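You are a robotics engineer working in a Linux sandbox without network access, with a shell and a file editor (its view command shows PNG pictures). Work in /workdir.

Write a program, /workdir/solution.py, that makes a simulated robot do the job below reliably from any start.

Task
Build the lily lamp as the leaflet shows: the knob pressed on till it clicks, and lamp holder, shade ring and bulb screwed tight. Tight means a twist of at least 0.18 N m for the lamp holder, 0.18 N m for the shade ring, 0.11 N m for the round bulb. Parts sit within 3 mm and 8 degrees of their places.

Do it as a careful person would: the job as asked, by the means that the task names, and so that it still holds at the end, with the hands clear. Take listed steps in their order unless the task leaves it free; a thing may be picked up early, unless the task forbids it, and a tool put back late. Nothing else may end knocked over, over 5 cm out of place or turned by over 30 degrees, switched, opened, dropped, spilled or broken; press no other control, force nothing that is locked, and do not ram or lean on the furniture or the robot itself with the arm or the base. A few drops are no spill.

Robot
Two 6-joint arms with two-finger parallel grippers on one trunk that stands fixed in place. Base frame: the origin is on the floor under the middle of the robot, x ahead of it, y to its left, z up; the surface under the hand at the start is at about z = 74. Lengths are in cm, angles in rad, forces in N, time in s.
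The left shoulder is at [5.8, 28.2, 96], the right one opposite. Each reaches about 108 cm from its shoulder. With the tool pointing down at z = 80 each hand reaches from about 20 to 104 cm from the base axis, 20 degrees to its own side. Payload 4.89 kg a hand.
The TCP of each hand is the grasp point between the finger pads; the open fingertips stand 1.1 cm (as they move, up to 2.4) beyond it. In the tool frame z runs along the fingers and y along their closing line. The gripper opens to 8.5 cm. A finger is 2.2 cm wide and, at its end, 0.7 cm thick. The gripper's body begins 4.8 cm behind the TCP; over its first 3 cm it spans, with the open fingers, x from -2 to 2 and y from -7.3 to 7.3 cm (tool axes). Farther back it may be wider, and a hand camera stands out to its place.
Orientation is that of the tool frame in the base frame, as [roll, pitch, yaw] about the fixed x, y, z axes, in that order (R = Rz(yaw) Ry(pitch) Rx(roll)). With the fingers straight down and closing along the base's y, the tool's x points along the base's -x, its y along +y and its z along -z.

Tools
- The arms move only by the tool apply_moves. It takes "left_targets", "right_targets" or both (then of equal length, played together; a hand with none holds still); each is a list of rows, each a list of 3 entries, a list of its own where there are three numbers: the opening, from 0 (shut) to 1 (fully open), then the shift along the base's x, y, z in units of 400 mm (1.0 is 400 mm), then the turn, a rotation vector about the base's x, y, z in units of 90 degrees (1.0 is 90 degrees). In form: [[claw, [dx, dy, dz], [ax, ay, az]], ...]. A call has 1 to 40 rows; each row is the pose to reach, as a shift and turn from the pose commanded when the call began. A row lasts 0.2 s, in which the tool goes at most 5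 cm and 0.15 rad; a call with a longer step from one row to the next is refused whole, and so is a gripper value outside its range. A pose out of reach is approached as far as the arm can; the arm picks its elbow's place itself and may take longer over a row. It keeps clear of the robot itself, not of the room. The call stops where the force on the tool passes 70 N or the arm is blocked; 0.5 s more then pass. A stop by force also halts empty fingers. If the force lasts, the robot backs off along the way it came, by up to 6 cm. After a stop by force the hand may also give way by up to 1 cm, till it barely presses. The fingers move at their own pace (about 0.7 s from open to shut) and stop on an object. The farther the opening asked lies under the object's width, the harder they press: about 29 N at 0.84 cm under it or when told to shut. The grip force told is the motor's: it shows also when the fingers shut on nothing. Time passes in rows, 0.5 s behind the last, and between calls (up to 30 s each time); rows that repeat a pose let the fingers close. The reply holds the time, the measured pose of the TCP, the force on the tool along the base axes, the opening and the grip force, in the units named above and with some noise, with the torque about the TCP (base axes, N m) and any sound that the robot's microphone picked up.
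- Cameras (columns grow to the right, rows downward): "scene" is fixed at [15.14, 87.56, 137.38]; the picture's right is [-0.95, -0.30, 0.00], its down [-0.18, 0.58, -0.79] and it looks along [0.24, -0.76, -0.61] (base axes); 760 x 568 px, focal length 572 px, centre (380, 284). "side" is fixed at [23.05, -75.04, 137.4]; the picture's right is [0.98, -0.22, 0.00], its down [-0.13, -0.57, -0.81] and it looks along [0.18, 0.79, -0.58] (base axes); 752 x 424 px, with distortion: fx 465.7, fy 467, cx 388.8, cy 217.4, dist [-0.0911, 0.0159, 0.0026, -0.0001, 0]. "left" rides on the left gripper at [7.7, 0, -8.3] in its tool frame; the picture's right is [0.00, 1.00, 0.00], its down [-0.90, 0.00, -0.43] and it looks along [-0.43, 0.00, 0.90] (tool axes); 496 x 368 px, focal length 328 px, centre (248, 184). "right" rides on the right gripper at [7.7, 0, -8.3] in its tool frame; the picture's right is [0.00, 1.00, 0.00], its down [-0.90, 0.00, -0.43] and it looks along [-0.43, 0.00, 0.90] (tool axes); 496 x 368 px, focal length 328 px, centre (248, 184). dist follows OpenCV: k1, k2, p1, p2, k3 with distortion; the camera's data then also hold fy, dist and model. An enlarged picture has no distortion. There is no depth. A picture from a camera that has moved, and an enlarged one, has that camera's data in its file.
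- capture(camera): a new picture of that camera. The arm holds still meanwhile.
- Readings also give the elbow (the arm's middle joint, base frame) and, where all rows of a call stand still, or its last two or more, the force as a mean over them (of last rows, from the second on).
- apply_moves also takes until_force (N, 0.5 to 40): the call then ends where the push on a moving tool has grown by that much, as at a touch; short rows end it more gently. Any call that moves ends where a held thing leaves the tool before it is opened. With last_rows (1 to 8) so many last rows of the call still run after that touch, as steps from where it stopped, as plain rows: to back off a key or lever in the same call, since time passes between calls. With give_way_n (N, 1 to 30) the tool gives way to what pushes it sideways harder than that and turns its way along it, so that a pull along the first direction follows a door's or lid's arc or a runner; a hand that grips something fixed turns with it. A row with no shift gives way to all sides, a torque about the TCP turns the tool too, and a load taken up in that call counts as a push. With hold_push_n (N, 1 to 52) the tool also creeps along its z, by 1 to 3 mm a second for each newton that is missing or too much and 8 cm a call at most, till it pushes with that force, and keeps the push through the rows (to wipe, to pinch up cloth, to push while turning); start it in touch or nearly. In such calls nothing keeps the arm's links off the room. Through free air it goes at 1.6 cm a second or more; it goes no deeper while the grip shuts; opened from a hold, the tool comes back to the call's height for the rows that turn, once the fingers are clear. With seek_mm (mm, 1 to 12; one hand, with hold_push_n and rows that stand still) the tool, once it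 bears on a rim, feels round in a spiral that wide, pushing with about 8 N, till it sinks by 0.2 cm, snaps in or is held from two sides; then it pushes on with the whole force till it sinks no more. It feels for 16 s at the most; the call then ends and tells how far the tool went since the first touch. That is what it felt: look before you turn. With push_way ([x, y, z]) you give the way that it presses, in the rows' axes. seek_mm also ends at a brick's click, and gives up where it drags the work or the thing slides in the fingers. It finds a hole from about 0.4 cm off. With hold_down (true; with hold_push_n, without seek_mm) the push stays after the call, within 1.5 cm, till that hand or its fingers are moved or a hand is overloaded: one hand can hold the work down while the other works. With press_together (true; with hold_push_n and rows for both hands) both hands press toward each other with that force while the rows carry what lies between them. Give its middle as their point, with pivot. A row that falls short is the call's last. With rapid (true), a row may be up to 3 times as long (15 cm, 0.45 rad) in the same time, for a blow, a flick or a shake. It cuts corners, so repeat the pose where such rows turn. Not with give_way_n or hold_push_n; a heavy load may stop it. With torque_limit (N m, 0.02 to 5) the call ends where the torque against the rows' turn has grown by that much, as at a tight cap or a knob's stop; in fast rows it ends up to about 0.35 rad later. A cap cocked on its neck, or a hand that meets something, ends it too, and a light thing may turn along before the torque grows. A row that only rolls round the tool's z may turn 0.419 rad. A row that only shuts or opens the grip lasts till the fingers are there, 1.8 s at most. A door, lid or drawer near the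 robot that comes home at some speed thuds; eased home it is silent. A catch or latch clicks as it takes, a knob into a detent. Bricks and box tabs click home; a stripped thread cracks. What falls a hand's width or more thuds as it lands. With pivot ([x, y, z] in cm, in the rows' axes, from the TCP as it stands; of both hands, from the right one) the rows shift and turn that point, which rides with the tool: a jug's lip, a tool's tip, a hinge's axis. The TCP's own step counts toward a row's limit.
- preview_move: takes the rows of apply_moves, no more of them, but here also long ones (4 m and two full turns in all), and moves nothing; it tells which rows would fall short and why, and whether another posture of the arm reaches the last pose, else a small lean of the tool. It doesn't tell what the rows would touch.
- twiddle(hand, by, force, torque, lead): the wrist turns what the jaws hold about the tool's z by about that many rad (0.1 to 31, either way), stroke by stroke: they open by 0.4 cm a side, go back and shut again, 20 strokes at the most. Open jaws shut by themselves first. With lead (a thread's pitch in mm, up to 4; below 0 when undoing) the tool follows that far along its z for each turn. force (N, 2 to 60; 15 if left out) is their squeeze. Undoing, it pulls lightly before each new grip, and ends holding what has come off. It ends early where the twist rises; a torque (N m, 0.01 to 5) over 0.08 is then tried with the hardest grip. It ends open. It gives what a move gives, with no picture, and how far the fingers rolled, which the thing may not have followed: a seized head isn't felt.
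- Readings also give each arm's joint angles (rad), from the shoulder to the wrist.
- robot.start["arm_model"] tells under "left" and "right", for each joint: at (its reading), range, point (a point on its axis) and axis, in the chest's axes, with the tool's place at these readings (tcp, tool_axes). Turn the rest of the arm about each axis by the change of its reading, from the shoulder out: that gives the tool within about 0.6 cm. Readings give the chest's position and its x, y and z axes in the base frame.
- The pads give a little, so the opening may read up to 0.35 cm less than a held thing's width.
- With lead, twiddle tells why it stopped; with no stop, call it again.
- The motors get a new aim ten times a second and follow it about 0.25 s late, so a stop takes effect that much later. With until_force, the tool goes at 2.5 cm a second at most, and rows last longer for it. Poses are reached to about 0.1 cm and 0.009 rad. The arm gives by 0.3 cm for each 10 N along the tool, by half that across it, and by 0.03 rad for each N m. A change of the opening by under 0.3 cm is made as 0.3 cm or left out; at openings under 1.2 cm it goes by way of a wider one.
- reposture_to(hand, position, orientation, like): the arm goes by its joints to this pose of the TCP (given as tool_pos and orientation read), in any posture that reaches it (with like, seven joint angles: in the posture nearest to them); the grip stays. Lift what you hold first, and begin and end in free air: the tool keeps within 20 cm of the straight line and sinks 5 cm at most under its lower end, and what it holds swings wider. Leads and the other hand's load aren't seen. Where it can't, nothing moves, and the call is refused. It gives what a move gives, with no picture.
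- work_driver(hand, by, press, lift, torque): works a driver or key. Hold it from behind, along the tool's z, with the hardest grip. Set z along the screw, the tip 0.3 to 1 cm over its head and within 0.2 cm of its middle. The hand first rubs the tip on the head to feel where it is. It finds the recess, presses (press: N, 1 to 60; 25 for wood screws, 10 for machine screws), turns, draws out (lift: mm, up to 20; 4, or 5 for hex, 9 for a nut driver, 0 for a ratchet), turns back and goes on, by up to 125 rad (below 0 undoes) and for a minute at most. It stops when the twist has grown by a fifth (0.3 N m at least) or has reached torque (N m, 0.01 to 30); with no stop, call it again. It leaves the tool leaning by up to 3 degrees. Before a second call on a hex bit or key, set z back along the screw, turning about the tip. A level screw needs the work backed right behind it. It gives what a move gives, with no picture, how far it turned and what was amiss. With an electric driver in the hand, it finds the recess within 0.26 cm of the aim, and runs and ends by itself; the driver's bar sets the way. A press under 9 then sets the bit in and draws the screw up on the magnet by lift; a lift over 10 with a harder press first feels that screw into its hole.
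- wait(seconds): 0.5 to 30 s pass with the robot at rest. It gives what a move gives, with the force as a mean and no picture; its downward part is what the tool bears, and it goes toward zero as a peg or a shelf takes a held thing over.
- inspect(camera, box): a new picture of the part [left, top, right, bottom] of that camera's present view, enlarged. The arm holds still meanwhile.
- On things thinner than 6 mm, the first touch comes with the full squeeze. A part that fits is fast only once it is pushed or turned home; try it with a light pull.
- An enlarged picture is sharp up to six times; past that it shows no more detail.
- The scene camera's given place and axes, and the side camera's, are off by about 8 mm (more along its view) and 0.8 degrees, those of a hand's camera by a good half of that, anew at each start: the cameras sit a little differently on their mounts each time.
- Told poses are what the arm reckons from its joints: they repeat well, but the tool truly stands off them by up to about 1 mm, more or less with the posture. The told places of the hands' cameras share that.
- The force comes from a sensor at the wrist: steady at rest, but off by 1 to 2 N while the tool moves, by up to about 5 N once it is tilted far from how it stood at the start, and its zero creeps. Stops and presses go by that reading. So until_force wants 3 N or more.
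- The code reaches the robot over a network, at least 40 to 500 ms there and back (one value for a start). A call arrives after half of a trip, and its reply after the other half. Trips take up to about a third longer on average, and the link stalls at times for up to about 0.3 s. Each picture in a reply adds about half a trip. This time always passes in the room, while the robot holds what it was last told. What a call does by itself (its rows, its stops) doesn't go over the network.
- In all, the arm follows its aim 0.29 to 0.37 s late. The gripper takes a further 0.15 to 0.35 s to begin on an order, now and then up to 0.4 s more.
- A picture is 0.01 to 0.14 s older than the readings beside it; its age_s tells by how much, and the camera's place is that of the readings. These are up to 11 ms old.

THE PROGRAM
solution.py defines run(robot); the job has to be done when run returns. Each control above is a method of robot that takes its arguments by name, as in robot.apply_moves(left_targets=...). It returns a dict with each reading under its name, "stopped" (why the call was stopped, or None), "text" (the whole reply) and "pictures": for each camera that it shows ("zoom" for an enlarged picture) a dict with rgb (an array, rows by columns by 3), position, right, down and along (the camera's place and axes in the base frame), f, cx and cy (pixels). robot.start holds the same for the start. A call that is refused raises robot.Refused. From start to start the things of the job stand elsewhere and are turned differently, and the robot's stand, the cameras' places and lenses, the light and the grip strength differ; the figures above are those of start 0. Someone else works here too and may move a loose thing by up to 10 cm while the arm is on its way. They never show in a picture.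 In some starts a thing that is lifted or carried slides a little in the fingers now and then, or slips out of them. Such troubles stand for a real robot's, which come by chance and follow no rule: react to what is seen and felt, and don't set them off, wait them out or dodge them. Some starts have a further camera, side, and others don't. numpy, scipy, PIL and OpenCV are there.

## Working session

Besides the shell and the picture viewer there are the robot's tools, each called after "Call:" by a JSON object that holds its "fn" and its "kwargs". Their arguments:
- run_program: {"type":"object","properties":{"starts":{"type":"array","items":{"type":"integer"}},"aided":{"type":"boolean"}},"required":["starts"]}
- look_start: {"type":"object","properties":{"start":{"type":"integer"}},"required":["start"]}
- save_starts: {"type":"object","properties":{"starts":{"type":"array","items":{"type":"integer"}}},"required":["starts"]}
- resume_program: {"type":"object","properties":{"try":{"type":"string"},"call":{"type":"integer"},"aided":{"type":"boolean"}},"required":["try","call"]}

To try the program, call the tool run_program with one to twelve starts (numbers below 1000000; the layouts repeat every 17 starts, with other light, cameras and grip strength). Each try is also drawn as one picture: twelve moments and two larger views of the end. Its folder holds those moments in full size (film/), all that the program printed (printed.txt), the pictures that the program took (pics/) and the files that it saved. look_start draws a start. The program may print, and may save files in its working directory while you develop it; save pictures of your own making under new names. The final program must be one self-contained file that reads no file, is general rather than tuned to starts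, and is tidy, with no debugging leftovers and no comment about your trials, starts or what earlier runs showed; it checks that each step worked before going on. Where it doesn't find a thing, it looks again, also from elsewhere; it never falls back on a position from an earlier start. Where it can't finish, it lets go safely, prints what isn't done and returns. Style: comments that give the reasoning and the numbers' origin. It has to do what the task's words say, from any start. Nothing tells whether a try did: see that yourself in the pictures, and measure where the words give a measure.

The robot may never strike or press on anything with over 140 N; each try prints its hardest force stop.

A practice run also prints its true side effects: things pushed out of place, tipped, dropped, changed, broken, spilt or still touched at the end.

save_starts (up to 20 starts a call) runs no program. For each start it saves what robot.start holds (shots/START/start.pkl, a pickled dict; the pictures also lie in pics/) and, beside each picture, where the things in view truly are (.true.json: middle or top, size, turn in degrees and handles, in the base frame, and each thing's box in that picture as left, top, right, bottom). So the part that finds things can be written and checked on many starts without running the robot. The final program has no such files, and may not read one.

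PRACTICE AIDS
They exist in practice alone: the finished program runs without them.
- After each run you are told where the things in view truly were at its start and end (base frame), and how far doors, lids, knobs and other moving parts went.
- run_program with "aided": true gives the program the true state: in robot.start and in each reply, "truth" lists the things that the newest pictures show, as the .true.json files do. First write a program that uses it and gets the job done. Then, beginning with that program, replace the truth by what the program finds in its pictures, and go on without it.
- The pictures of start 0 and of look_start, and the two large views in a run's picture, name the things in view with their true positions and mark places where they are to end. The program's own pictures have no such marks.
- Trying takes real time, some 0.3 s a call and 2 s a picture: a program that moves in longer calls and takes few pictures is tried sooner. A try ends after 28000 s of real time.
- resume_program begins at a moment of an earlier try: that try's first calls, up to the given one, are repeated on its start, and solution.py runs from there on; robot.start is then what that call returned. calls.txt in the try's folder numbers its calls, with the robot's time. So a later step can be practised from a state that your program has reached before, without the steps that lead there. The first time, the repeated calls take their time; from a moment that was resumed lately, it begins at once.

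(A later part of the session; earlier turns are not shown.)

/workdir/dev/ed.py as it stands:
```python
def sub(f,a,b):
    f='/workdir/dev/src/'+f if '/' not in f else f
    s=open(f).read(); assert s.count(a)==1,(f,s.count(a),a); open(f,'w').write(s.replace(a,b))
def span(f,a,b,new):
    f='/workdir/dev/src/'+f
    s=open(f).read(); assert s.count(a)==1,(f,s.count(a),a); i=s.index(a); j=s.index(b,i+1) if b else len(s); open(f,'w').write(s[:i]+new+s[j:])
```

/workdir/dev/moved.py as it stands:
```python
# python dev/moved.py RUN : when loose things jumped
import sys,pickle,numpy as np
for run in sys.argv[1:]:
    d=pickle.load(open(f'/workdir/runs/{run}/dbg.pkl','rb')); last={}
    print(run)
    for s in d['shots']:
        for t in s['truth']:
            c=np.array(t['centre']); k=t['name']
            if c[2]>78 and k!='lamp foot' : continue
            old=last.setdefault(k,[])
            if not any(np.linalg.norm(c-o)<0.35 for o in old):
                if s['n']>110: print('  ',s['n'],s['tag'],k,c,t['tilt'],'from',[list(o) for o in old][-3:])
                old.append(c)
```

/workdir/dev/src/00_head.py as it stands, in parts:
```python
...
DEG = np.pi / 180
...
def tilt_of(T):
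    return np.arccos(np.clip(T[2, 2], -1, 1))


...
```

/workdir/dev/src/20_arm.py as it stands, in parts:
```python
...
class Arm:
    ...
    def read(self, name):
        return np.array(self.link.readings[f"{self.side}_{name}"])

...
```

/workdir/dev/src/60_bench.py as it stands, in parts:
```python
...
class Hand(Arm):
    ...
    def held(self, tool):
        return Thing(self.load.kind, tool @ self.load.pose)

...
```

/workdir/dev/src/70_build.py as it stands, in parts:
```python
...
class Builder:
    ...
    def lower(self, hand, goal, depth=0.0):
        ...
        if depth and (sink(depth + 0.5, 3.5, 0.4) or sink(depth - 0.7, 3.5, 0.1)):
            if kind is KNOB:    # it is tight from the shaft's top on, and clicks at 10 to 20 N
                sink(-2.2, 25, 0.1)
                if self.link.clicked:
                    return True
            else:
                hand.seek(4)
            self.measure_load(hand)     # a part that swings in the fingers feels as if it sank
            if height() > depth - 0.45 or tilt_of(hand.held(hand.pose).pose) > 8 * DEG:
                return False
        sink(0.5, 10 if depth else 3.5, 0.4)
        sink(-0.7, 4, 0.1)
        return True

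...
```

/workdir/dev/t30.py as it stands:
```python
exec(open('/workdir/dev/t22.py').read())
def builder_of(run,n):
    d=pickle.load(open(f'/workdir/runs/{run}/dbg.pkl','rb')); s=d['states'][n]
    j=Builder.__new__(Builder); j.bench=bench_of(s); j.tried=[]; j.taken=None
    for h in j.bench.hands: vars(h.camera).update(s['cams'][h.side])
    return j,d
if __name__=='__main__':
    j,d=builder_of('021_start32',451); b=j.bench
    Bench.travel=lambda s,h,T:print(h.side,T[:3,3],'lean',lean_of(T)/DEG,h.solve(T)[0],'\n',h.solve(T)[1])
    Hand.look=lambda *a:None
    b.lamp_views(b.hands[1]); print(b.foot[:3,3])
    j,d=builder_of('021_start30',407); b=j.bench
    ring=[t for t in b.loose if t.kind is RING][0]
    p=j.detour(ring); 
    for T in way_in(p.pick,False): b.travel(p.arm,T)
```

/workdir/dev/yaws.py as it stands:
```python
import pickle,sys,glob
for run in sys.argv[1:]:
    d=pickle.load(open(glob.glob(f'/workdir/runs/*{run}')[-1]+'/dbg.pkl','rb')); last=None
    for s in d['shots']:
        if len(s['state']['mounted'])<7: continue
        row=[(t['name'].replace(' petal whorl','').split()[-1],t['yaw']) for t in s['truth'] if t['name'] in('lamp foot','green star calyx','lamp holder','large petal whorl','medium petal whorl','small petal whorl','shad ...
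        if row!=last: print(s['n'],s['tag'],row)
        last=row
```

View /workdir/v/a.png

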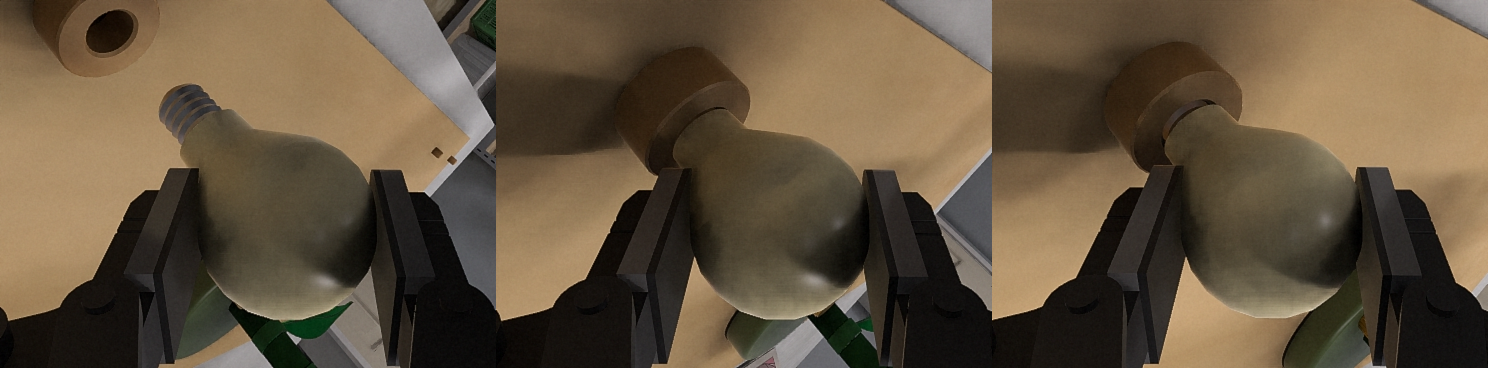

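```bash
cd /workdir; python - <<'EOF'
exec(open('/workdir/dev/ed.py').read())
sub('70_build.py','tilt_of(hand.held(hand.pose).pose) > 8 * DEG','tilt_of(hand.held(hand.pose).pose) > 12 * DEG')
EOF
python dev/mk.py
```

```text
(no output)
```

Call:
{"fn": "run_program", "kwargs": {"starts": [36,37,38,41,42,43,44,45,46,30,32,35], "aided": true}}

```text
start 36: the program ran to its end; ended at 2288 s after 870 calls; force stops 0; side effects: none; picture: runs/025_start36/film.png
truly, at the start (base frame, cm): lamp foot middle [44.0, 5.0, 82.4], turned -90.0 degrees; stem sleeve middle [23.7, 3.6, 76.3], turned -156.0 degrees; stem leaf middle [24.7, 48.2, 76.2], turned 89.0 degrees; stem sleeve middle [32.5, 25.4, 76.3], turned 71.0 degrees; stem leaf middle [31.2, 33.9, 76.2], turned -77.0 degrees; stem sleeve middle [20.8, 25.5, 75.1], turned -89.0 degrees; green star calyx middle [51.5, 18.0, 75.5], turned -90.0 degrees; large petal whorl middle [46.0, 36.5, 76.8], turned -90.0 degrees; medium petal whorl middle [46.2, -12.4, 77.1], turned -90.0 degrees; small petal whorl middle [36.1, -34.9, 77.3], turned -112.0 degrees; lamp holder middle [32.8, 13.1, 77.3], turned -106.0 degrees; shade ring middle [33.4, 3.2, 75.5], turned 125.0 degrees; round bulb middle [33.8, -7.5, 76.5], turned -24.0 degrees; dimmer knob middle [33.7, -16.0, 75.7], turned -25.0 degrees; red plug middle [62.6, -45.9, 74.7], turned -90.0 degrees; lily lamp leaflet middle [71.1, 1.0, 87.3], turned -92.0 degrees
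truly, at the end (base frame, cm): lamp foot middle [44.0, 5.0, 82.4], turned -90.0 degrees; stem leaf middle [45.6, 1.3, 85.2], turned -67.0 degrees; stem sleeve middle [44.1, 5.0, 78.5], turned 41.0 degrees; stem leaf middle [42.5, 8.7, 81.2], turned 113.0 degrees; green star calyx middle [44.1, 4.6, 88.5], turned -88.0 degrees; large petal whorl middle [44.0, 5.0, 91.6], turned -146.0 degrees; medium petal whorl middle [44.0, 5.0, 93.1], turned -55.0 degrees; small petal whorl middle [44.0, 5.0, 94.5], turned -85.0 degrees; lamp holder middle [44.0, 5.0, 91.5], turned 6.0 degrees; shade ring middle [33.4, 3.2, 75.5], turned 125.0 degrees; round bulb middle [34.1, -7.0, 76.5], turned 19.0 degrees; dimmer knob middle [41.4, 1.6, 77.9], turned -95.0 degrees; white lead middle [51.7, -64.5, 74.3]; red lead middle [51.7, -49.5, 74.3]; white plug middle [62.6, -60.9, 74.7], turned -90.0 degrees; red plug middle [62.6, -53.1, 74.7], turned -90.0 degrees
Step 5: the leaf doesn't sit right.
Step 9: the large whorl doesn't sit right.
Step 12: the shade ring isn't to be seen.
Step 12: the shade ring isn't to be seen.
Step 12: the shade ring isn't to be seen.
Step 12: the shade ring isn't to be seen.
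Step 12: the shade ring isn't to be seen.
Not done: shade ring, bulb.

start 37: the program ran to its end; ended at 1470 s after 546 calls; force stops 0; side effects: none; picture: runs/025_start37/film.png
truly, at the start (base frame, cm): lamp foot middle [49.0, 10.0, 82.4], turned -90.0 degrees; stem sleeve middle [32.7, 14.6, 76.3], turned 13.0 degrees; stem leaf middle [33.9, 48.6, 76.2], turned -97.0 degrees; stem sleeve middle [39.6, 17.5, 76.3], turned 164.0 degrees; stem leaf middle [32.5, 34.4, 76.2], turned -90.0 degrees; stem sleeve middle [32.5, -6.8, 76.3], turned 171.0 degrees; green star calyx middle [56.5, 23.0, 75.5], turned -90.0 degrees; large petal whorl middle [51.0, 41.5, 76.8], turned -90.0 degrees; medium petal whorl middle [53.0, -8.5, 77.1], turned -90.0 degrees; small petal whorl middle [46.6, -28.1, 77.3], turned 50.0 degrees; lamp holder middle [36.2, -0.5, 77.3], turned 117.0 degrees; shade ring middle [27.3, 6.1, 75.2], turned 48.0 degrees; round bulb middle [28.4, -25.6, 76.2], turned -166.0 degrees; dimmer knob middle [27.3, 30.9, 74.8], turned -30.0 degrees; lily lamp leaflet middle [78.0, 14.4, 87.3], turned -99.0 degrees; red plug middle [67.6, -40.9, 74.7], turned -90.0 degrees
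truly, at the end (base frame, cm): lamp foot middle [49.0, 10.0, 82.4], turned -92.0 degrees; stem sleeve middle [49.0, 10.0, 86.5], turned 7.0 degrees; stem leaf middle [47.7, 13.8, 81.2], turned 109.0 degrees; stem sleeve middle [49.1, 10.0, 78.5], turned 163.0 degrees; stem leaf middle [50.3, 6.2, 85.2], turned -72.0 degrees; stem sleeve middle [49.0, 10.0, 82.5], turned 166.0 degrees; green star calyx middle [49.0, 9.5, 88.5], turned -91.0 degrees; large petal whorl middle [49.0, 9.9, 91.5], turned -153.0 degrees; medium petal whorl middle [49.0, 9.9, 93.1], turned -64.0 degrees; small petal whorl middle [49.0, 9.9, 94.5], turned 86.0 degrees; lamp holder middle [49.0, 10.0, 91.5], turned -131.0 degrees; shade ring middle [49.0, 10.0, 93.9], turned 85.0 degrees; round bulb middle [49.0, 10.0, 95.7], turned 11.0 degrees; dimmer knob middle [46.3, 6.7, 77.9], turned -108.0 degrees; white lead middle [56.7, -59.5, 74.3]; red lead middle [56.7, -44.5, 74.3]
The lamp is built.

start 38: the program ran to its end; ended at 1605 s after 642 calls; force stops 0; side effects: none; picture: runs/025_start38/film.png
truly, at the start (base frame, cm): lamp foot middle [53.4, 10.6, 82.4], turned -89.0 degrees; stem sleeve middle [46.7, 21.1, 76.3], turned 15.0 degrees; stem leaf middle [39.6, 49.8, 76.2], turned 127.0 degrees; stem sleeve middle [41.4, 40.8, 76.3], turned -165.0 degrees; stem leaf middle [39.4, 30.6, 76.2], turned -14.0 degrees; stem sleeve middle [30.9, 19.9, 75.1], turned 103.0 degrees; green star calyx middle [60.7, 23.7, 75.5], turned -89.0 degrees; large petal whorl middle [55.0, 42.1, 76.8], turned -89.0 degrees; medium petal whorl middle [56.0, -11.2, 77.1], turned 39.0 degrees; small petal whorl middle [42.2, -31.4, 77.3], turned 177.0 degrees;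 lamp holder middle [34.0, 13.2, 77.3], turned -53.0 degrees; shade ring middle [36.0, -20.6, 75.5], turned 167.0 degrees; round bulb middle [35.5, -5.3, 76.5], turned -81.0 degrees; dimmer knob middle [41.3, 23.3, 75.7], turned 125.0 degrees; red plug middle [72.6, -40.9, 74.7], turned -90.0 degrees; red lead middle [61.7, -44.5, 74.3]
truly, at the end (base frame, cm): lamp foot middle [52.1, 11.6, 82.4], turned -105.0 degrees; stem sleeve middle [52.1, 11.6, 82.5], turned -2.0 degrees; stem leaf middle [52.4, 7.6, 85.2], turned -85.0 degrees; stem sleeve middle [52.1, 11.6, 78.5], turned 161.0 degrees; stem leaf middle [51.7, 15.6, 81.2], turned 96.0 degrees; stem sleeve middle [52.0, 11.6, 86.5], turned 15.0 degrees; green star calyx middle [51.9, 11.1, 88.5], turned -106.0 degrees; large petal whorl middle [52.0, 11.6, 91.6], turned -106.0 degrees; medium petal whorl middle [52.0, 11.6, 93.1], turned 43.0 degrees; small petal whorl middle [52.1, 11.6, 94.5], turned -168.0 degrees; lamp holder middle [52.1, 11.6, 91.5], turned 67.0 degrees; shade ring middle [52.1, 11.6, 93.9], turned 128.0 degrees; round bulb middle [52.1, 11.6, 95.7], turned 3.0 degrees; dimmer knob middle [48.7, 9.0, 77.9], turned 101.0 degrees; white lead middle [61.7, -59.5, 74.3]; red lead middle [61.7, -44.5, 74.3]
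Step 1: the left arm fell short.
The lamp is built.

start 41: the program ran to its end; ended at 1587 s after 581 calls; force stops 0; side effects: none; picture: runs/025_start41/film.png
truly, at the start (base frame, cm): lamp foot middle [53.2, 6.4, 82.4], turned -89.0 degrees; stem sleeve middle [35.7, 16.1, 76.3], turned 128.0 degrees; stem leaf middle [33.4, 49.1, 76.2], turned 71.0 degrees; stem sleeve middle [41.9, 42.5, 76.3], turned -40.0 degrees; stem leaf middle [36.2, 30.5, 76.2], turned -89.0 degrees; stem sleeve middle [41.7, 35.5, 76.3], turned 67.0 degrees; green star calyx middle [60.4, 19.5, 75.5], turned -89.0 degrees; large petal whorl middle [54.6, 37.9, 76.8], turned -89.0 degrees; medium petal whorl middle [57.5, -12.1, 77.1], turned -89.0 degrees; small petal whorl middle [45.1, -33.5, 77.3], turned -98.0 degrees; lamp holder middle [47.4, 19.6, 77.3], turned -54.0 degrees; shade ring middle [35.1, 9.6, 75.5], turned 131.0 degrees; round bulb middle [46.3, -17.6, 76.5], turned 38.0 degrees; dimmer knob middle [44.5, -8.3, 75.7], turned -161.0 degrees; lamp work board middle [50.2, 6.3, 75.2], turned -89.0 degrees; red lead middle [61.7, -44.5, 74.3]
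truly, at the end (base frame, cm): lamp foot middle [53.2, 6.4, 82.4], turned -90.0 degrees; stem sleeve middle [53.2, 6.4, 78.5], turned 110.0 degrees; stem leaf middle [51.7, 10.1, 81.2], turned 111.0 degrees; stem sleeve middle [53.2, 6.4, 86.5], turned -87.0 degrees; stem leaf middle [54.7, 2.6, 85.2], turned -69.0 degrees; stem sleeve middle [53.2, 6.4, 82.5], turned 65.0 degrees; green star calyx middle [53.2, 5.9, 88.5], turned -91.0 degrees; large petal whorl middle [53.2, 6.3, 91.5], turned -91.0 degrees; medium petal whorl middle [53.2, 6.3, 93.1], turned -62.0 degrees; small petal whorl middle [53.1, 6.4, 94.5], turned -33.0 degrees; lamp holder middle [53.2, 6.4, 91.5], turned 74.0 degrees; shade ring middle [53.2, 6.4, 93.9], turned 42.0 degrees; round bulb middle [53.2, 6.4, 95.7], turned -65.0 degrees; dimmer knob middle [50.6, 3.0, 77.9], turned -165.0 degrees; white lead middle [61.7, -59.5, 74.3]; red lead middle [61.7, -44.5, 74.3]
Step 9: the large whorl isn't where it was.
The lamp is built.

start 42: the program ran to its end; ended at 1406 s after 555 calls; force stops 0; side effects: none; picture: runs/025_start42/film.png
truly, at the start (base frame, cm): lamp foot middle [49.0, 0.0, 82.4], turned -90.0 degrees; stem sleeve middle [39.4, 24.7, 76.3], turned 96.0 degrees; stem leaf middle [35.2, 40.5, 76.2], turned 56.0 degrees; stem sleeve middle [38.9, 18.5, 76.3], turned 167.0 degrees; stem leaf middle [32.5, 24.5, 76.2], turned -90.0 degrees; stem sleeve middle [34.5, 12.9, 76.3], turned 95.0 degrees; green star calyx middle [56.5, 13.0, 75.5], turned -90.0 degrees; large petal whorl middle [53.0, 32.2, 76.8], turned -94.0 degrees; medium petal whorl middle [53.0, -18.5, 77.1], turned -90.0 degrees; small petal whorl middle [39.0, -42.5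, 77.3], turned 24.0 degrees; lamp holder middle [36.6, -14.4, 77.3], turned -76.0 degrees; shade ring middle [28.8, -28.9, 75.5], turned 88.0 degrees; round bulb middle [36.5, 3.7, 76.5], turned 9.0 degrees; dimmer knob middle [27.1, 21.8, 74.8], turned 66.0 degrees; red plug middle [67.6, -50.9, 74.7], turned -90.0 degrees; red lead middle [56.7, -54.5, 74.3]
truly, at the end (base frame, cm): lamp foot middle [49.0, -0.1, 82.4], turned -90.0 degrees; stem sleeve middle [49.0, -0.1, 86.5], turned 78.0 degrees; stem leaf middle [47.6, 3.7, 81.2], turned 111.0 degrees; stem sleeve middle [49.0, 0.0, 78.5], turned 151.0 degrees; stem leaf middle [50.4, -3.9, 85.2], turned -70.0 degrees; stem sleeve middle [49.0, -0.1, 82.5], turned 75.0 degrees; green star calyx middle [49.0, -0.6, 88.5], turned -91.0 degrees; large petal whorl middle [49.0, 0.0, 91.6], turned -146.0 degrees; medium petal whorl middle [49.0, -0.1, 93.1], turned -56.0 degrees; small petal whorl middle [49.1, -0.1, 94.5], turned 93.0 degrees; lamp holder middle [49.0, -0.1, 91.5], turned 38.0 degrees; shade ring middle [49.0, -0.1, 93.9], turned 39.0 degrees; round bulb middle [49.0, -0.1, 95.7], turned -107.0 degrees; dimmer knob middle [46.4, -3.4, 77.9], turned -25.0 degrees; red lead middle [56.7, -54.5, 74.3]; white lead middle [56.7, -69.5, 74.3]
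The lamp is built.

start 43: the program ran to its end; ended at 1581 s after 613 calls; force stops 0; side effects: none; picture: runs/025_start43/film.png
truly, at the start (base frame, cm): lamp foot middle [59.0, 0.0, 82.4], turned -90.0 degrees; stem sleeve middle [35.4, 9.6, 75.1], turned 95.0 degrees; stem leaf middle [42.3, 35.8, 76.2], turned 24.0 degrees; stem sleeve middle [37.1, -5.1, 75.4], turned -164.0 degrees; stem leaf middle [41.0, 22.2, 76.2], turned 164.0 degrees; stem sleeve middle [46.2, -3.2, 76.3], turned -5.0 degrees; green star calyx middle [66.5, 13.0, 75.5], turned -90.0 degrees; large petal whorl middle [61.0, 31.5, 76.8], turned -90.0 degrees; medium petal whorl middle [63.0, -18.5, 77.1], turned -90.0 degrees; small petal whorl middle [45.9, -39.8, 77.3], turned 128.0 degrees; lamp holder middle [45.6, 3.2, 77.3], turned -158.0 degrees; shade ring middle [46.4, 14.5, 75.5], turned -80.0 degrees; round bulb middle [50.7, -21.0, 76.5], turned -13.0 degrees; dimmer knob middle [49.4, 20.8, 75.7], turned 21.0 degrees; red lead middle [66.7, -54.5, 74.3]; red plug middle [77.6, -50.9, 74.7], turned -90.0 degrees
truly, at the end (base frame, cm): lamp foot middle [59.0, 0.0, 82.4], turned -91.0 degrees; stem sleeve middle [59.0, -0.1, 86.5], turned 132.0 degrees; stem leaf middle [60.3, -3.9, 85.2], turned -71.0 degrees; stem sleeve middle [59.0, 0.0, 78.5], turned 178.0 degrees; stem leaf middle [57.7, 3.7, 81.2], turned 109.0 degrees; stem sleeve middle [59.0, -0.1, 82.5], turned -6.0 degrees; green star calyx middle [59.0, -0.6, 88.5], turned -92.0 degrees; large petal whorl middle [59.0, 0.0, 91.5], turned -152.0 degrees; medium petal whorl middle [59.0, -0.1, 93.1], turned -62.0 degrees; small petal whorl middle [59.0, 0.0, 94.5], turned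 147.0 degrees; lamp holder middle [59.0, 0.0, 91.5], turned 70.0 degrees; shade ring middle [59.0, 0.0, 93.9], turned -66.0 degrees; round bulb middle [59.0, 0.0, 95.7], turned 138.0 degrees; dimmer knob middle [56.3, -3.4, 77.9], turned 6.0 degrees
Step 7: the fingers didn't get the calyx.
The lamp is built.

start 44: the program ran to its end; ended at 1361 s after 549 calls; force stops 0; side effects: none; picture: runs/025_start44/film.png
truly, at the start (base frame, cm): lamp foot middle [49.0, 8.3, 82.4], turned -90.0 degrees; stem sleeve middle [25.4, 25.1, 75.1], turned 75.0 degrees; stem leaf middle [35.0, 43.6, 76.2], turned 114.0 degrees; stem sleeve middle [37.8, 9.7, 76.3], turned 3.0 degrees; stem leaf middle [30.8, 33.8, 76.2], turned 177.0 degrees; stem sleeve middle [26.3, 7.2, 75.1], turned 92.0 degrees; green star calyx middle [56.5, 21.3, 75.5], turned -90.0 degrees; large petal whorl middle [51.0, 39.8, 76.8], turned -90.0 degrees; medium petal whorl middle [53.0, -10.2, 77.1], turned -90.0 degrees; small petal whorl middle [43.0, -26.2, 77.3], turned -90.0 degrees; lamp holder middle [40.4, -9.5, 77.3], turned 78.0 degrees; shade ring middle [30.5, -18.8, 75.5], turned -153.0 degrees; round bulb middle [32.4, -26.9, 76.5], turned -19.0 degrees; dimmer knob middle [38.2, 18.4, 75.7], turned -175.0 degrees; lily lamp leaflet middle [75.4, 20.3, 87.3], turned -89.0 degrees; red lead middle [56.7, -44.5, 74.3]
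truly, at the end (base frame, cm): lamp foot middle [49.0, 8.3, 82.4], turned -91.0 degrees; stem sleeve middle [49.0, 8.3, 82.5], turned 179.0 degrees; stem leaf middle [50.4, 4.5, 85.2], turned -70.0 degrees; stem sleeve middle [49.1, 8.3, 78.5], turned -15.0 degrees; stem leaf middle [47.7, 12.1, 81.2], turned 110.0 degrees; stem sleeve middle [49.1, 8.3, 86.5], turned 13.0 degrees; green star calyx middle [49.1, 7.8, 88.5], turned -91.0 degrees; large petal whorl middle [49.0, 8.3, 91.5], turned -152.0 degrees; medium petal whorl middle [49.0, 8.3, 93.1], turned -63.0 degrees; small petal whorl middle [49.0, 8.3, 94.5], turned -34.0 degrees; lamp holder middle [49.0, 8.3, 91.5], turned -167.0 degrees; shade ring middle [49.0, 8.3, 93.9], turned -77.0 degrees; round bulb middle [49.0, 8.3, 95.7], turned -43.0 degrees; dimmer knob middle [46.4, 4.9, 77.9], turned 169.0 degrees; white lead middle [56.7, -59.5, 74.3]; red lead middle [56.7, -44.5, 74.3]
The lamp is built.

start 45: the program ran to its end; ended at 1342 s after 542 calls; force stops 0; side effects: none; picture: runs/025_start45/film.png
truly, at the start (base frame, cm): lamp foot middle [44.2, -0.1, 82.4], turned -3.0 degrees; stem sleeve middle [38.0, 9.6, 76.3], turned 134.0 degrees; stem leaf middle [31.5, 40.1, 76.2], turned 85.0 degrees; stem sleeve middle [40.5, -15.0, 76.3], turned -6.0 degrees; stem leaf middle [32.5, 24.5, 76.2], turned -90.0 degrees; stem sleeve middle [33.1, 5.1, 76.3], turned 162.0 degrees; green star calyx middle [56.5, 13.0, 75.5], turned -90.0 degrees; large petal whorl middle [51.0, 31.5, 76.8], turned -90.0 degrees; medium petal whorl middle [53.0, -18.5, 77.1], turned -90.0 degrees; small petal whorl middle [38.7, -36.4, 77.3], turned -13.0 degrees; lamp holder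 middle [28.8, -4.3, 77.3], turned 133.0 degrees; shade ring middle [29.0, -12.4, 75.5], turned 51.0 degrees; round bulb middle [51.1, -34.1, 76.5], turned -167.0 degrees; dimmer knob middle [27.4, 8.9, 75.2], turned 162.0 degrees; lily lamp leaflet middle [78.7, -0.5, 87.3], turned -84.0 degrees; red lead middle [56.7, -54.5, 74.3]
truly, at the end (base frame, cm): lamp foot middle [44.3, 0.0, 82.4], turned -4.0 degrees; stem sleeve middle [44.3, 0.0, 82.5], turned 128.0 degrees; stem leaf middle [40.4, -1.2, 81.2], turned -163.0 degrees; stem sleeve middle [44.3, 0.0, 86.5], turned 15.0 degrees; stem leaf middle [48.2, 1.1, 85.2], turned 16.0 degrees; stem sleeve middle [44.3, 0.0, 78.5], turned 156.0 degrees; green star calyx middle [44.4, -0.5, 88.5], turned -76.0 degrees; large petal whorl middle [44.3, -0.1, 91.6], turned -123.0 degrees; medium petal whorl middle [44.3, 0.0, 93.1], turned -93.0 degrees; small petal whorl middle [44.4, 0.0, 94.5], turned 57.0 degrees; lamp holder middle [44.3, 0.0, 91.5], turned 176.0 degrees; shade ring middle [44.3, 0.0, 93.9], turned 15.0 degrees; round bulb middle [44.3, 0.0, 95.7], turned 144.0 degrees; dimmer knob middle [47.5, -2.8, 77.9], turned 177.0 degrees; red lead middle [56.7, -54.5, 74.3]; white lead middle [56.7, -69.5, 74.3]
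The lamp is built.

start 46: the program ran to its end; ended at 1475 s after 546 calls; force stops 0; side effects: none; picture: runs/025_start46/film.png
truly, at the start (base frame, cm): lamp foot middle [53.6, 11.0, 82.4], turned -90.0 degrees; stem sleeve middle [31.0, 8.2, 75.1], turned -93.0 degrees; stem leaf middle [39.0, 54.4, 75.1], turned -167.0 degrees; stem sleeve middle [52.1, 24.5, 76.3], turned 66.0 degrees; stem leaf middle [33.6, 19.7, 76.2], turned -81.0 degrees; stem sleeve middle [41.3, 14.8, 76.3], turned -71.0 degrees; green star calyx middle [61.0, 24.0, 75.5], turned -90.0 degrees; large petal whorl middle [55.4, 42.5, 76.8], turned -90.0 degrees; medium petal whorl middle [57.7, -7.5, 77.1], turned -90.0 degrees; small petal whorl middle [44.4, -32.8, 77.2], turned 22.0 degrees; lamp holder middle [41.5, 22.3, 77.3], turned -103.0 degrees; shade ring middle [41.2, 4.7, 75.5], turned -33.0 degrees; round bulb middle [39.1, -19.5, 76.5], turned 36.0 degrees; dimmer knob middle [42.9, 29.2, 75.7], turned 27.0 degrees; lamp work board middle [50.6, 11.0, 75.2], turned -90.0 degrees; lily lamp leaflet middle [82.2, 12.6, 87.3], turned -98.0 degrees
truly, at the end (base frame, cm): lamp foot middle [53.6, 11.0, 82.4], turned -90.0 degrees; stem sleeve middle [53.6, 11.0, 86.5], turned -78.0 degrees; stem leaf middle [52.3, 14.8, 81.2], turned 110.0 degrees; stem sleeve middle [53.7, 11.0, 78.5], turned 47.0 degrees; stem leaf middle [55.0, 7.3, 85.2], turned -70.0 degrees; stem sleeve middle [53.6, 11.1, 82.5], turned -72.0 degrees; green star calyx middle [53.7, 10.5, 88.5], turned -90.0 degrees; large petal whorl middle [53.7, 11.0, 91.5], turned -150.0 degrees; medium petal whorl middle [53.6, 11.1, 93.1], turned -62.0 degrees; small petal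 whorl middle [53.7, 11.1, 94.5], turned 88.0 degrees; lamp holder middle [53.6, 11.0, 91.5], turned 13.0 degrees; shade ring middle [53.6, 11.0, 93.9], turned -36.0 degrees; round bulb middle [53.6, 11.0, 95.7], turned 158.0 degrees; dimmer knob middle [51.0, 7.6, 77.9], turned -2.0 degrees; white lead middle [61.7, -59.5, 74.3]; red lead middle [61.7, -44.5, 74.3]
The lamp is built.

start 30: the program ran to its end; ended at 1403 s after 582 calls; force stops 0; side effects: none; picture: runs/025_start30/film.png
truly, at the start (base frame, cm): lamp foot middle [44.0, 5.0, 82.4], turned -90.0 degrees; stem sleeve middle [25.4, 9.9, 76.3], turned 24.0 degrees; stem leaf middle [29.0, 43.9, 76.2], turned 126.0 degrees; stem sleeve middle [42.4, 22.4, 76.3], turned -153.0 degrees; stem leaf middle [25.3, 25.2, 75.8], turned -3.0 degrees; stem sleeve middle [30.2, 34.6, 76.3], turned -101.0 degrees; green star calyx middle [51.5, 18.0, 75.5], turned -90.0 degrees; large petal whorl middle [46.0, 36.5, 76.8], turned -90.0 degrees; medium petal whorl middle [48.0, -13.5, 77.1], turned -90.0 degrees; small petal whorl middle [44.5, -32.7, 77.3], turned -2.0 degrees; lamp holder middle [31.3, -10.2, 77.3], turned 93.0 degrees; shade ring middle [24.2, -26.7, 75.5], turned 27.0 degrees; round bulb middle [26.9, -3.8, 76.5], turned -17.0 degrees; dimmer knob middle [37.6, -6.0, 75.7], turned 176.0 degrees; lily lamp leaflet middle [69.8, 3.2, 87.3], turned -89.0 degrees; red plug middle [62.6, -45.9, 74.7], turned -90.0 degrees
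truly, at the end (base frame, cm): lamp foot middle [44.0, 5.0, 82.4], turned -91.0 degrees; stem sleeve middle [44.0, 5.0, 78.5], turned 22.0 degrees; stem leaf middle [42.6, 8.8, 81.2], turned 111.0 degrees; stem sleeve middle [44.0, 5.0, 82.5], turned -155.0 degrees; stem leaf middle [45.4, 1.2, 85.2], turned -69.0 degrees; stem sleeve middle [44.0, 5.0, 86.5], turned -135.0 degrees; green star calyx middle [44.0, 4.5, 88.5], turned -90.0 degrees; large petal whorl middle [43.9, 5.1, 91.6], turned -150.0 degrees; medium petal whorl middle [43.9, 5.0, 93.1], turned -61.0 degrees; small petal whorl middle [43.9, 5.0, 94.5], turned 29.0 degrees; lamp holder middle [44.0, 5.0, 91.5], turned -49.0 degrees; shade ring middle [44.0, 5.0, 93.9], turned -26.0 degrees; round bulb middle [44.0, 5.0, 95.7], turned -178.0 degrees; dimmer knob middle [41.3, 1.7, 77.9], turned 174.0 degrees; white lead middle [51.7, -64.5, 74.3]; red lead middle [51.7, -49.5, 74.3]
The lamp is built.

start 32: the program ran to its end; ended at 1701 s after 659 calls; force stops 0; side effects: none; picture: runs/025_start32/film.png
truly, at the start (base frame, cm): lamp foot middle [44.0, 10.0, 82.4], turned -90.0 degrees; stem sleeve middle [33.6, 19.8, 76.3], turned -162.0 degrees; stem leaf middle [27.2, 49.8, 76.2], turned 45.0 degrees; stem sleeve middle [24.0, 7.3, 76.3], turned 154.0 degrees; stem leaf middle [28.2, 33.2, 76.2], turned 127.0 degrees; stem sleeve middle [30.7, 8.3, 76.3], turned 11.0 degrees; green star calyx middle [51.5, 23.0, 75.5], turned -90.0 degrees; large petal whorl middle [46.0, 41.5, 76.8], turned -90.0 degrees; medium petal whorl middle [48.0, -8.5, 77.1], turned -90.0 degrees; small petal whorl middle [44.1, -26.9, 77.3], turned -172.0 degrees; lamp holder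 middle [25.9, 13.2, 77.3], turned 171.0 degrees; shade ring middle [22.6, -17.6, 75.2], turned 76.0 degrees; round bulb middle [28.9, -23.9, 76.5], turned -120.0 degrees; dimmer knob middle [35.7, -5.1, 75.7], turned -14.0 degrees; lily lamp leaflet middle [72.2, 8.0, 87.3], turned -99.0 degrees; red plug middle [62.6, -40.9, 74.7], turned -90.0 degrees
truly, at the end (base frame, cm): lamp foot middle [44.0, 10.1, 82.4], turned -91.0 degrees; stem sleeve middle [44.0, 10.1, 78.5], turned 180.0 degrees; stem leaf middle [45.3, 6.3, 85.2], turned -71.0 degrees; stem sleeve middle [44.0, 10.1, 86.5], turned 164.0 degrees; stem leaf middle [42.6, 13.9, 81.2], turned 110.0 degrees; stem sleeve middle [44.0, 10.1, 82.5], turned 23.0 degrees; green star calyx middle [44.0, 9.6, 88.5], turned -91.0 degrees; large petal whorl middle [44.1, 10.2, 91.5], turned -151.0 degrees; medium petal whorl middle [44.0, 10.1, 93.1], turned -62.0 degrees; small petal whorl middle [44.1, 10.1, 94.5], turned -156.0 degrees; lamp holder middle [44.0, 10.1, 91.5], turned -25.0 degrees; shade ring middle [44.0, 10.1, 93.9], turned -140.0 degrees; round bulb middle [44.0, 10.1, 95.7], turned 132.0 degrees; dimmer knob middle [41.3, 6.8, 77.9], turned -14.0 degrees; white lead middle [51.7, -59.5, 74.3]; red lead middle [51.7, -44.5, 74.3]
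Step 3: the fingers didn't get the leaf.
The lamp is built.

start 35: the program ran to its end; ended at 1438 s after 600 calls; force stops 0; side effects: none; picture: runs/025_start35/film.png
truly, at the start (base frame, cm): lamp foot middle [74.0, 5.0, 82.4], turned -90.0 degrees; stem sleeve middle [63.8, 31.9, 76.3], turned 55.0 degrees; stem leaf middle [58.1, 49.7, 74.8], turned 6.0 degrees; stem sleeve middle [50.6, 33.7, 75.1], turned 87.0 degrees; stem leaf middle [57.2, 25.4, 76.2], turned 167.0 degrees; stem sleeve middle [54.5, 14.5, 76.3], turned 77.0 degrees; green star calyx middle [81.5, 18.0, 75.5], turned -90.0 degrees; large petal whorl middle [76.0, 36.5, 76.8], turned -90.0 degrees; medium petal whorl middle [77.1, -12.2, 77.1], turned 87.0 degrees; small petal whorl middle [60.1, -33.2, 77.3], turned -77.0 degrees; lamp holder middle [62.6, 9.8, 77.3], turned -178.0 degrees; shade ring middle [59.9, 16.9, 75.5], turned 167.0 degrees; round bulb middle [63.5, -24.6, 76.5], turned 10.0 degrees; dimmer knob middle [56.3, 6.1, 75.7], turned 14.0 degrees; lamp work board middle [71.0, 5.0, 75.2], turned -90.0 degrees
truly, at the end (base frame, cm): lamp foot middle [74.5, 5.1, 82.4], turned -98.0 degrees; stem sleeve middle [74.5, 5.1, 82.5], turned 12.0 degrees; stem leaf middle [75.5, 1.2, 85.2], turned -76.0 degrees; stem sleeve middle [74.5, 5.1, 86.5], turned 19.0 degrees; stem leaf middle [73.6, 9.0, 81.2], turned 103.0 degrees; stem sleeve middle [74.5, 5.0, 78.5], turned 69.0 degrees; green star calyx middle [74.5, 4.6, 88.5], turned -98.0 degrees; large petal whorl middle [74.6, 5.1, 91.6], turned -104.0 degrees; medium petal whorl middle [74.6, 5.1, 93.1], turned 46.0 degrees; small petal whorl middle [74.4, 5.1, 94.5], turned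 -44.0 degrees; lamp holder middle [74.5, 5.1, 91.5], turned -73.0 degrees; shade ring middle [74.5, 5.1, 93.9], turned -161.0 degrees; round bulb middle [57.4, -20.7, 77.7], turned -12.0 degrees; dimmer knob middle [71.5, 2.1, 77.9], turned -8.0 degrees
Step 13: the lamp isn't where it was.
Step 13: the bulb isn't where it was.
Step 13: the bulb isn't where it was.
Step 13: the bulb isn't where it was.
Step 13: the bulb isn't where it was.
Not done: bulb.
```

```bash
cd /workdir; export OMP_NUM_THREADS=1; python dev/summ.py 025 | cut -c1-170; grep -h FOLLOW runs/025_*/log.txt | cut -c1-400
```

```text
# 025_start30 layout 13  582 1403.3 EN seeks 1 aside 3 press 1 ramps ['0.37/19', '0.25/7', '0.20/5']
    foot -91.0 calyx 1 whorls 1 0 0 z [77.9, 91.5, 93.9, 95.7]
# 025_start32 layout 15  659 1700.8 EN seeks 2 aside 3 press 1 ramps ['0.37/18', '0.28/9', '0.19/8']
     161  448.2 PRINT Step 3: the fingers didn't get the leaf.
    foot -91.0 calyx 0 whorls 0 -1 -5 z [77.9, 91.5, 93.9, 95.7]
# 025_start35 layout 1  600 1437.8 EN seeks 0 aside 5 press 1 ramps ['0.32/18', '0.23/5']
     479 1117.3 PRINT Step 13: the lamp isn't where it was.
     514 1206.0 PRINT Step 13: the bulb isn't where it was.
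     541 1280.0 PRINT Step 13: the bulb isn't where it was.
     568 1351.5 PRINT Step 13: the bulb isn't where it was.
     595 1423.9 PRINT Step 13: the bulb isn't where it was.
     600 1437.8 PRINT Not done: bulb.
    foot -98.0 calyx 0 whorls -6 -6 -6 z [77.9, 91.5, 93.9, 77.7]
# 025_start36 layout 2  870 2287.6 EN seeks 4 aside 0 press 0 ramps ['0.38/27']
     229  616.0 PRINT Step 5: the leaf doesn't sit right.
     452 1145.2 PRINT Step 9: the large whorl doesn't sit right.
     593 1511.7 PRINT Step 12: the shade ring isn't to be seen.
     661 1703.3 PRINT Step 12: the shade ring isn't to be seen.
     729 1892.2 PRINT Step 12: the shade ring isn't to be seen.
     797 2082.0 PRINT Step 12: the shade ring isn't to be seen.
     865 2270.7 PRINT Step 12: the shade ring isn't to be seen.
     870 2287.6 PRINT Not done: shade ring, bulb.
    foot -90.0 calyx 2 whorls 4 5 5 z [77.9, 91.5, 75.5, 76.5]
# 025_start37 layout 3  546 1469.3 EN seeks 0 aside 1 press 0 ramps ['0.36/20', '0.30/10', '0.18/5']
    foot -92.0 calyx 1 whorls -1 -2 -2 z [77.9, 91.5, 93.9, 95.7]
# 025_start38 layout 4  642 1604.9 EN seeks 2 aside 1 press 0 ramps ['0.30/17', '0.26/10', '0.19/5']
     128  326.1 PRINT Step 1: the left arm fell short.
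    foot -105.0 calyx -1 whorls -1 -2 -3 z [77.9, 91.5, 93.9, 95.7]
# 025_start41 layout 7  581 1586.4 EN seeks 1 aside 1 press 0 ramps ['0.36/19', '0.27/10', '0.18/4']
     332  896.2 PRINT Step 9: the large whorl isn't where it was.
    foot -90.0 calyx -1 whorls -1 -2 -3 z [77.9, 91.5, 93.9, 95.7]
# 025_start42 layout 8  555 1405.3 EN seeks 1 aside 2 press 1 ramps ['0.35/20', '0.26/7', '0.18/4']
    foot -90.0 calyx -1 whorls 4 4 3 z [77.9, 91.5, 93.9, 95.7]
# 025_start43 layout 9  613 1581.0 EN seeks 1 aside 1 press 1 ramps ['0.32/22', '0.23/9', '0.18/5']
     254  685.3 PRINT Step 7: the fingers didn't get the calyx.
    foot -91.0 calyx -1 whorls -1 -1 -2 z [77.9, 91.5, 93.9, 95.7]
# 025_start44 layout 10  549 1360.5 EN seeks 2 aside 1 press 1 ramps ['0.34/22', '0.25/10', '0.16/5']
    foot -91.0 calyx 0 whorls -1 -2 -3 z [77.9, 91.5, 93.9, 95.7]
# 025_start45 layout 11  542 1342.1 EN seeks 1 aside 1 press 0 ramps ['0.34/18', '0.25/4', '0.20/11']
    foot -4.0 calyx 0 whorls 1 1 1 z [77.9, 91.5, 93.9, 95.7]
# 025_start46 layout 12  546 1474.0 EN seeks 1 aside 2 press 1 ramps ['0.35/21', '0.26/7', '0.17/6']
    foot -90.0 calyx 0 whorls 0 -2 -2 z [77.9, 91.5, 93.9, 95.7]
 128  326.1   FOLLOW the left arm fell short [50.81  7.68 83.39] [51.08  7.31 84.48] : [[1.0, 0.0, 0.0007], [0.0, 1.0, 0.0008], [-0.0007, -0.0008, 1.0]]
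```

```bash
cd /workdir; grep -v "fit \|colour\|fit_lamp\|examine" runs/025_start38/log.txt | cut -c1-190 | awk '$1>=100 && $1<=215'; python dev/yaws.py 025_start38 | cut -c1-200; python dev/moved.py 025_start38 025_start35| sed 's/np.float64//g' | cut -c1-200
```

```text
 102  265.9 stock 13 + 0
 102  265.9 == mount 0 knob
 102  265.9   take knob left [41.33 23.22 75.7 ] lean 10 10 cost 0.75
 109  291.5   took gap 2.20
 111  295.0   load moved [-0.02 -0.01 -0.01] [-0.11  0.76  0.51] old err [-0.01 -0.07 -0.02] tilt 0/0 new err [-0.01 -0.09 -0.02] tilt 1/0
 112  295.0   aim moved [0.05 0.02] 0.00 err [-0.01 -0.04  0.  ] tilt 0/0 yawerr 3.6
 114  299.4     feel False [-2.54  3.5   0.4 ] bottom [-2.35 -3.59  3.65] F [-0.2  0.4 -0.1] 
 115  301.8     feel True [-1.15  3.5   0.1 ] bottom [-2.35 -3.61  3.25] F [ 0.2 -0.1  0.9] 
 116  306.8     feel True [-3.25 25.    0.1 ] bottom [-2.48 -3.8   2.34] F [-1.6 -2.9 -0.9] 
 117  306.8   load moved [ 0.25 -0.   -0.65] [ 0.1   1.8  -0.76] old err [ 0.01 -0.14 -0.47] tilt 0/29 new err [-0.04  0.01  0.21] tilt 2/29
 120  312.0   load moved [-0.28  0.01  0.26] [ 0.1  23.61 -0.72] old err [-0.08  0.08  0.21] tilt 0/28 new err [-0.01 -0.09 -0.07] tilt 23/28
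 121  312.0   aim moved [-0.01 -0.01] 0.00 err [-0.02 -0.05  0.  ] tilt 0/0 yawerr 3.6
 124  317.1     feel True [-2.8  3.5  0.4] bottom [-2.26 -3.84  6.42] F [-0.8 -3.7  0.5] 
 125  321.6     feel True [-6.42 25.    0.1 ] bottom [-2.16 -4.    5.87] F [-0.6 -0.9  0.1] 
 126  321.6   load moved [-0. -0. -0.] [0.22 4.35 0.8 ] old err [-0.02 -0.18 -0.04] tilt 4/7 new err [-0.02 -0.17 -0.03] tilt 7/7
 128  326.1   FOLLOW the left arm fell short [50.81  7.68 83.39] [51.08  7.31 84.48] : [[1.0, 0.0, 0.0007], [0.0, 1.0, 0.0008], [-0.0007, -0.0008, 1.0]]
 128  326.1 PRINT Step 1: the left arm fell short.
 129  327.4 == put_down
 133  336.5     feel False [-2.55  3.5   0.4 ] bottom [-12.05  12.67   0.46] F [0.7 0.1 1.6] 
 134  338.2     feel True [-1.16  4.    0.1 ] bottom [-12.05  12.68   0.35] F [0.1 0.2 1.6] 
 136  341.8 == take_stock
 162  404.8 calib left [-0.11 -0.07  0.3 ] [-0.24  0.1   0.35] err [ 0.02 -0.09  0.  ] tilt 0/0 yawerr -0.2
 166  412.8   sight left moved [-0.04  0.05] 0.00 err [-0.01 -0.05  0.  ] tilt 0/0 yawerr -0.2
 166  412.8   threaded None
364 take [('foot', -105.0), ('calyx', -103.0)]
369 measure_load [('foot', -105.0), ('calyx', -103.0), ('holder', 100.0)]
433 lamp_views [('foot', -105.0), ('calyx', -105.0), ('holder', 70.0)]
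447 measure_load [('foot', -105.0), ('calyx', -105.0), ('large', -103.0), ('holder', 70.0)]
472 measure_load [('foot', -105.0), ('calyx', -105.0), ('large', -103.0), ('medium', 46.0), ('holder', 70.0)]
482 lamp_views [('foot', -105.0), ('calyx', -105.0), ('large', -103.0), ('medium', 47.0), ('holder', 70.0)]
492 measure_load [('foot', -105.0), ('calyx', -105.0), ('large', -103.0), ('medium', 47.0), ('small', -164.0), ('holder', 70.0)]
502 lamp_views [('foot', -105.0), ('calyx', -105.0), ('large', -103.0), ('medium', 47.0), ('small', -163.0), ('holder', 70.0)]
512 measure_load [('foot', -105.0), ('calyx', -105.0), ('large', -103.0), ('medium', 47.0), ('small', -163.0), ('holder', 70.0), ('ring', -42.0)]
556 lamp_views [('foot', -105.0), ('calyx', -105.0), ('large', -106.0), ('medium', 43.0), ('small', -168.0), ('holder', 68.0), ('ring', 128.0)]
635 lamp_views [('foot', -105.0), ('calyx', -106.0), ('large', -106.0), ('medium', 43.0), ('small', -168.0), ('holder', 67.0), ('ring', 128.0)]
025_start38
   111 measure_load round bulb [35.  -5.5 76.5] 71 from [[(35.5), (-5.3), (76.5)]]
   138 survey lamp foot [52.  11.6 82.4] 0 from [[(53.4), (10.6), (82.4)]]
   237 lamp_views dimmer knob [48.6  9.  77.9] 0 from [[(41.3), (23.3), (75.7)]]
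025_start35
   118 lamp_views dimmer knob [71.4  1.6 77.9] 0 from [[(56.3), (6.1), (75.7)]]
   478 measure_load lamp foot [74.5  5.1 82.4] 0 from [[(74.0), (5.0), (82.4)]]
   478 measure_load dimmer knob [71.5  2.1 77.9] 0 from [[(56.3), (6.1), (75.7)], [(71.4), (1.6), (77.9)]]
   490 survey round bulb [ 57.4 -20.7  77.7] 61 from [[(63.5), (-24.6), (76.5)]]
```

```bash
cd /workdir; for r in runs/025_* runs/021_*; do echo -n "${r##*/}: calib "; grep " calib " $r/log.txt | awk '{printf "%s ",$NF}'; echo -n "| "; grep " sight \| aim " $r/log.txt | awk '{printf "%s ",$NF}'; echo; done
```

```text
025_start30: calib 0.1 0.1 | 0.1 0.1 0.1 0.1 0.1 0.1 0.1 0.1 0.1 0.1 0.1 0.1 0.1 0.1 0.1 0.1 0.1 0.1 1.1 1.1 
025_start32: calib 0.1 0.2 | 0.2 0.2 0.2 0.2 0.2 0.2 0.2 0.2 0.2 0.2 0.2 0.2 0.2 1.2 1.2 1.2 1.2 1.2 1.2 1.2 1.2 
025_start35: calib -0.2 0.0 | 0.0 0.0 0.0 0.0 0.0 0.0 0.0 0.0 0.0 1.0 1.0 1.0 1.0 1.0 1.0 1.0 1.0 1.0 1.4 1.4 1.4 1.4 
025_start36: calib 0.2 -0.1 | 2.5 2.5 2.5 2.5 2.5 2.5 2.5 2.5 2.5 2.5 2.5 2.5 2.5 2.5 2.5 2.5 2.5 2.5 2.5 2.5 2.5 2.5 2.5 2.5 2.5 2.5 
025_start37: calib -0.1 -0.1 | -0.1 -0.1 -0.1 -0.1 -0.1 -0.1 -0.1 -0.1 -0.1 -0.1 -0.1 -0.1 -0.1 -0.1 -0.1 -0.1 -0.1 -0.1 -0.1 0.9 0.9 
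025_start38: calib -0.6 -0.1 -0.2 | 3.6 3.6 3.6 -0.2 -0.2 -0.2 -0.2 -0.2 -0.2 -0.2 -0.2 -0.2 -0.2 -0.2 -0.2 -0.2 -0.2 -0.2 -0.2 -0.2 
025_start41: calib 0.3 0.2 | 0.2 0.2 0.2 0.2 0.2 0.2 0.2 0.2 0.2 0.2 0.2 0.2 0.2 0.2 0.2 0.2 0.2 0.2 0.2 1.2 1.2 
025_start42: calib 0.3 -0.1 | -0.1 -0.1 -0.1 -0.1 -0.1 -0.1 -0.1 -0.1 -0.1 -0.1 -0.1 -0.1 -0.1 -0.1 -0.1 -0.1 -0.1 -0.1 -0.1 
025_start43: calib 0.0 0.1 | 0.1 0.1 0.1 0.1 0.1 0.1 0.1 0.1 0.1 0.1 0.1 0.1 0.1 0.1 0.1 0.1 0.1 0.1 0.1 0.1 0.1 1.1 1.1 
025_start44: calib 0.2 -0.1 | -0.1 -0.1 -0.1 -0.1 -0.1 -0.1 -0.1 -0.1 -0.1 -0.1 -0.1 -0.1 -0.1 -0.1 -0.1 -0.1 -0.1 -0.1 -0.1 
025_start45: calib -0.3 -0.3 | -0.3 -0.3 -0.3 -0.3 -0.3 -0.3 -0.3 -0.3 -0.3 -0.3 -0.3 0.7 0.7 0.7 0.7 0.7 0.7 0.7 0.7 0.7 
025_start46: calib 0.4 0.5 | 0.5 0.5 0.5 0.5 0.5 0.5 0.5 0.5 0.5 0.5 0.5 0.5 0.5 0.5 0.5 0.5 0.5 
021_start30: calib 0.2 -0.1 | -0.1 -0.1 -0.1 -0.1 -0.1 -0.1 -0.1 -0.1 -0.1 -0.1 -0.1 -0.1 0.9 0.9 0.9 0.9 0.9 
021_start31: calib -0.0 0.2 | 0.2 0.2 0.2 0.2 0.2 0.2 0.2 0.2 0.2 0.2 0.2 0.2 0.2 0.2 0.2 0.2 0.2 0.2 0.2 0.2 
021_start32: calib 0.1 0.0 | 0.0 0.0 0.0 0.0 0.0 0.0 0.0 0.0 0.0 0.0 0.0 0.0 0.0 0.0 0.0 1.0 1.0 
021_start33: calib 0.5 0.3 | 0.3 0.3 0.3 0.3 0.3 0.3 0.3 0.3 0.3 0.3 0.3 0.3 0.3 0.3 0.3 0.3 0.3 0.3 0.3 0.3 0.3 
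021_start34: calib 0.3 -0.1 | -0.1 -0.1 -0.1 -0.1 -0.1 -0.1 -0.1 -0.1 -0.1 -0.1 -0.1 -0.1 -0.1 -0.1 -0.1 -0.1 -0.1 -0.1 -0.1 
021_start35: calib 0.0 0.2 | 0.2 0.2 0.2 0.2 0.2 0.2 0.2 0.2 0.2 0.2 0.2 0.2 0.2 0.2 0.2 0.2 0.2 
021_start39: calib -0.1 -0.0 | -0.0 -0.0 -0.0 -0.0 -0.0 -0.0 -0.0 -0.0 -0.0 -0.0 -0.0 -0.0 -0.0 -0.0 -0.0 -0.0 1.0 1.0 1.0 1.0 1.0 1.0 1.0 -0.0 -0.0 
021_start40: calib 0.2 0.0 | 0.0 0.0 0.0 0.0 0.0 0.0 0.0 0.0 0.0 0.0 0.0 1.0 1.0 1.0 1.0 1.0 1.0 1.0 1.0 1.0 
```

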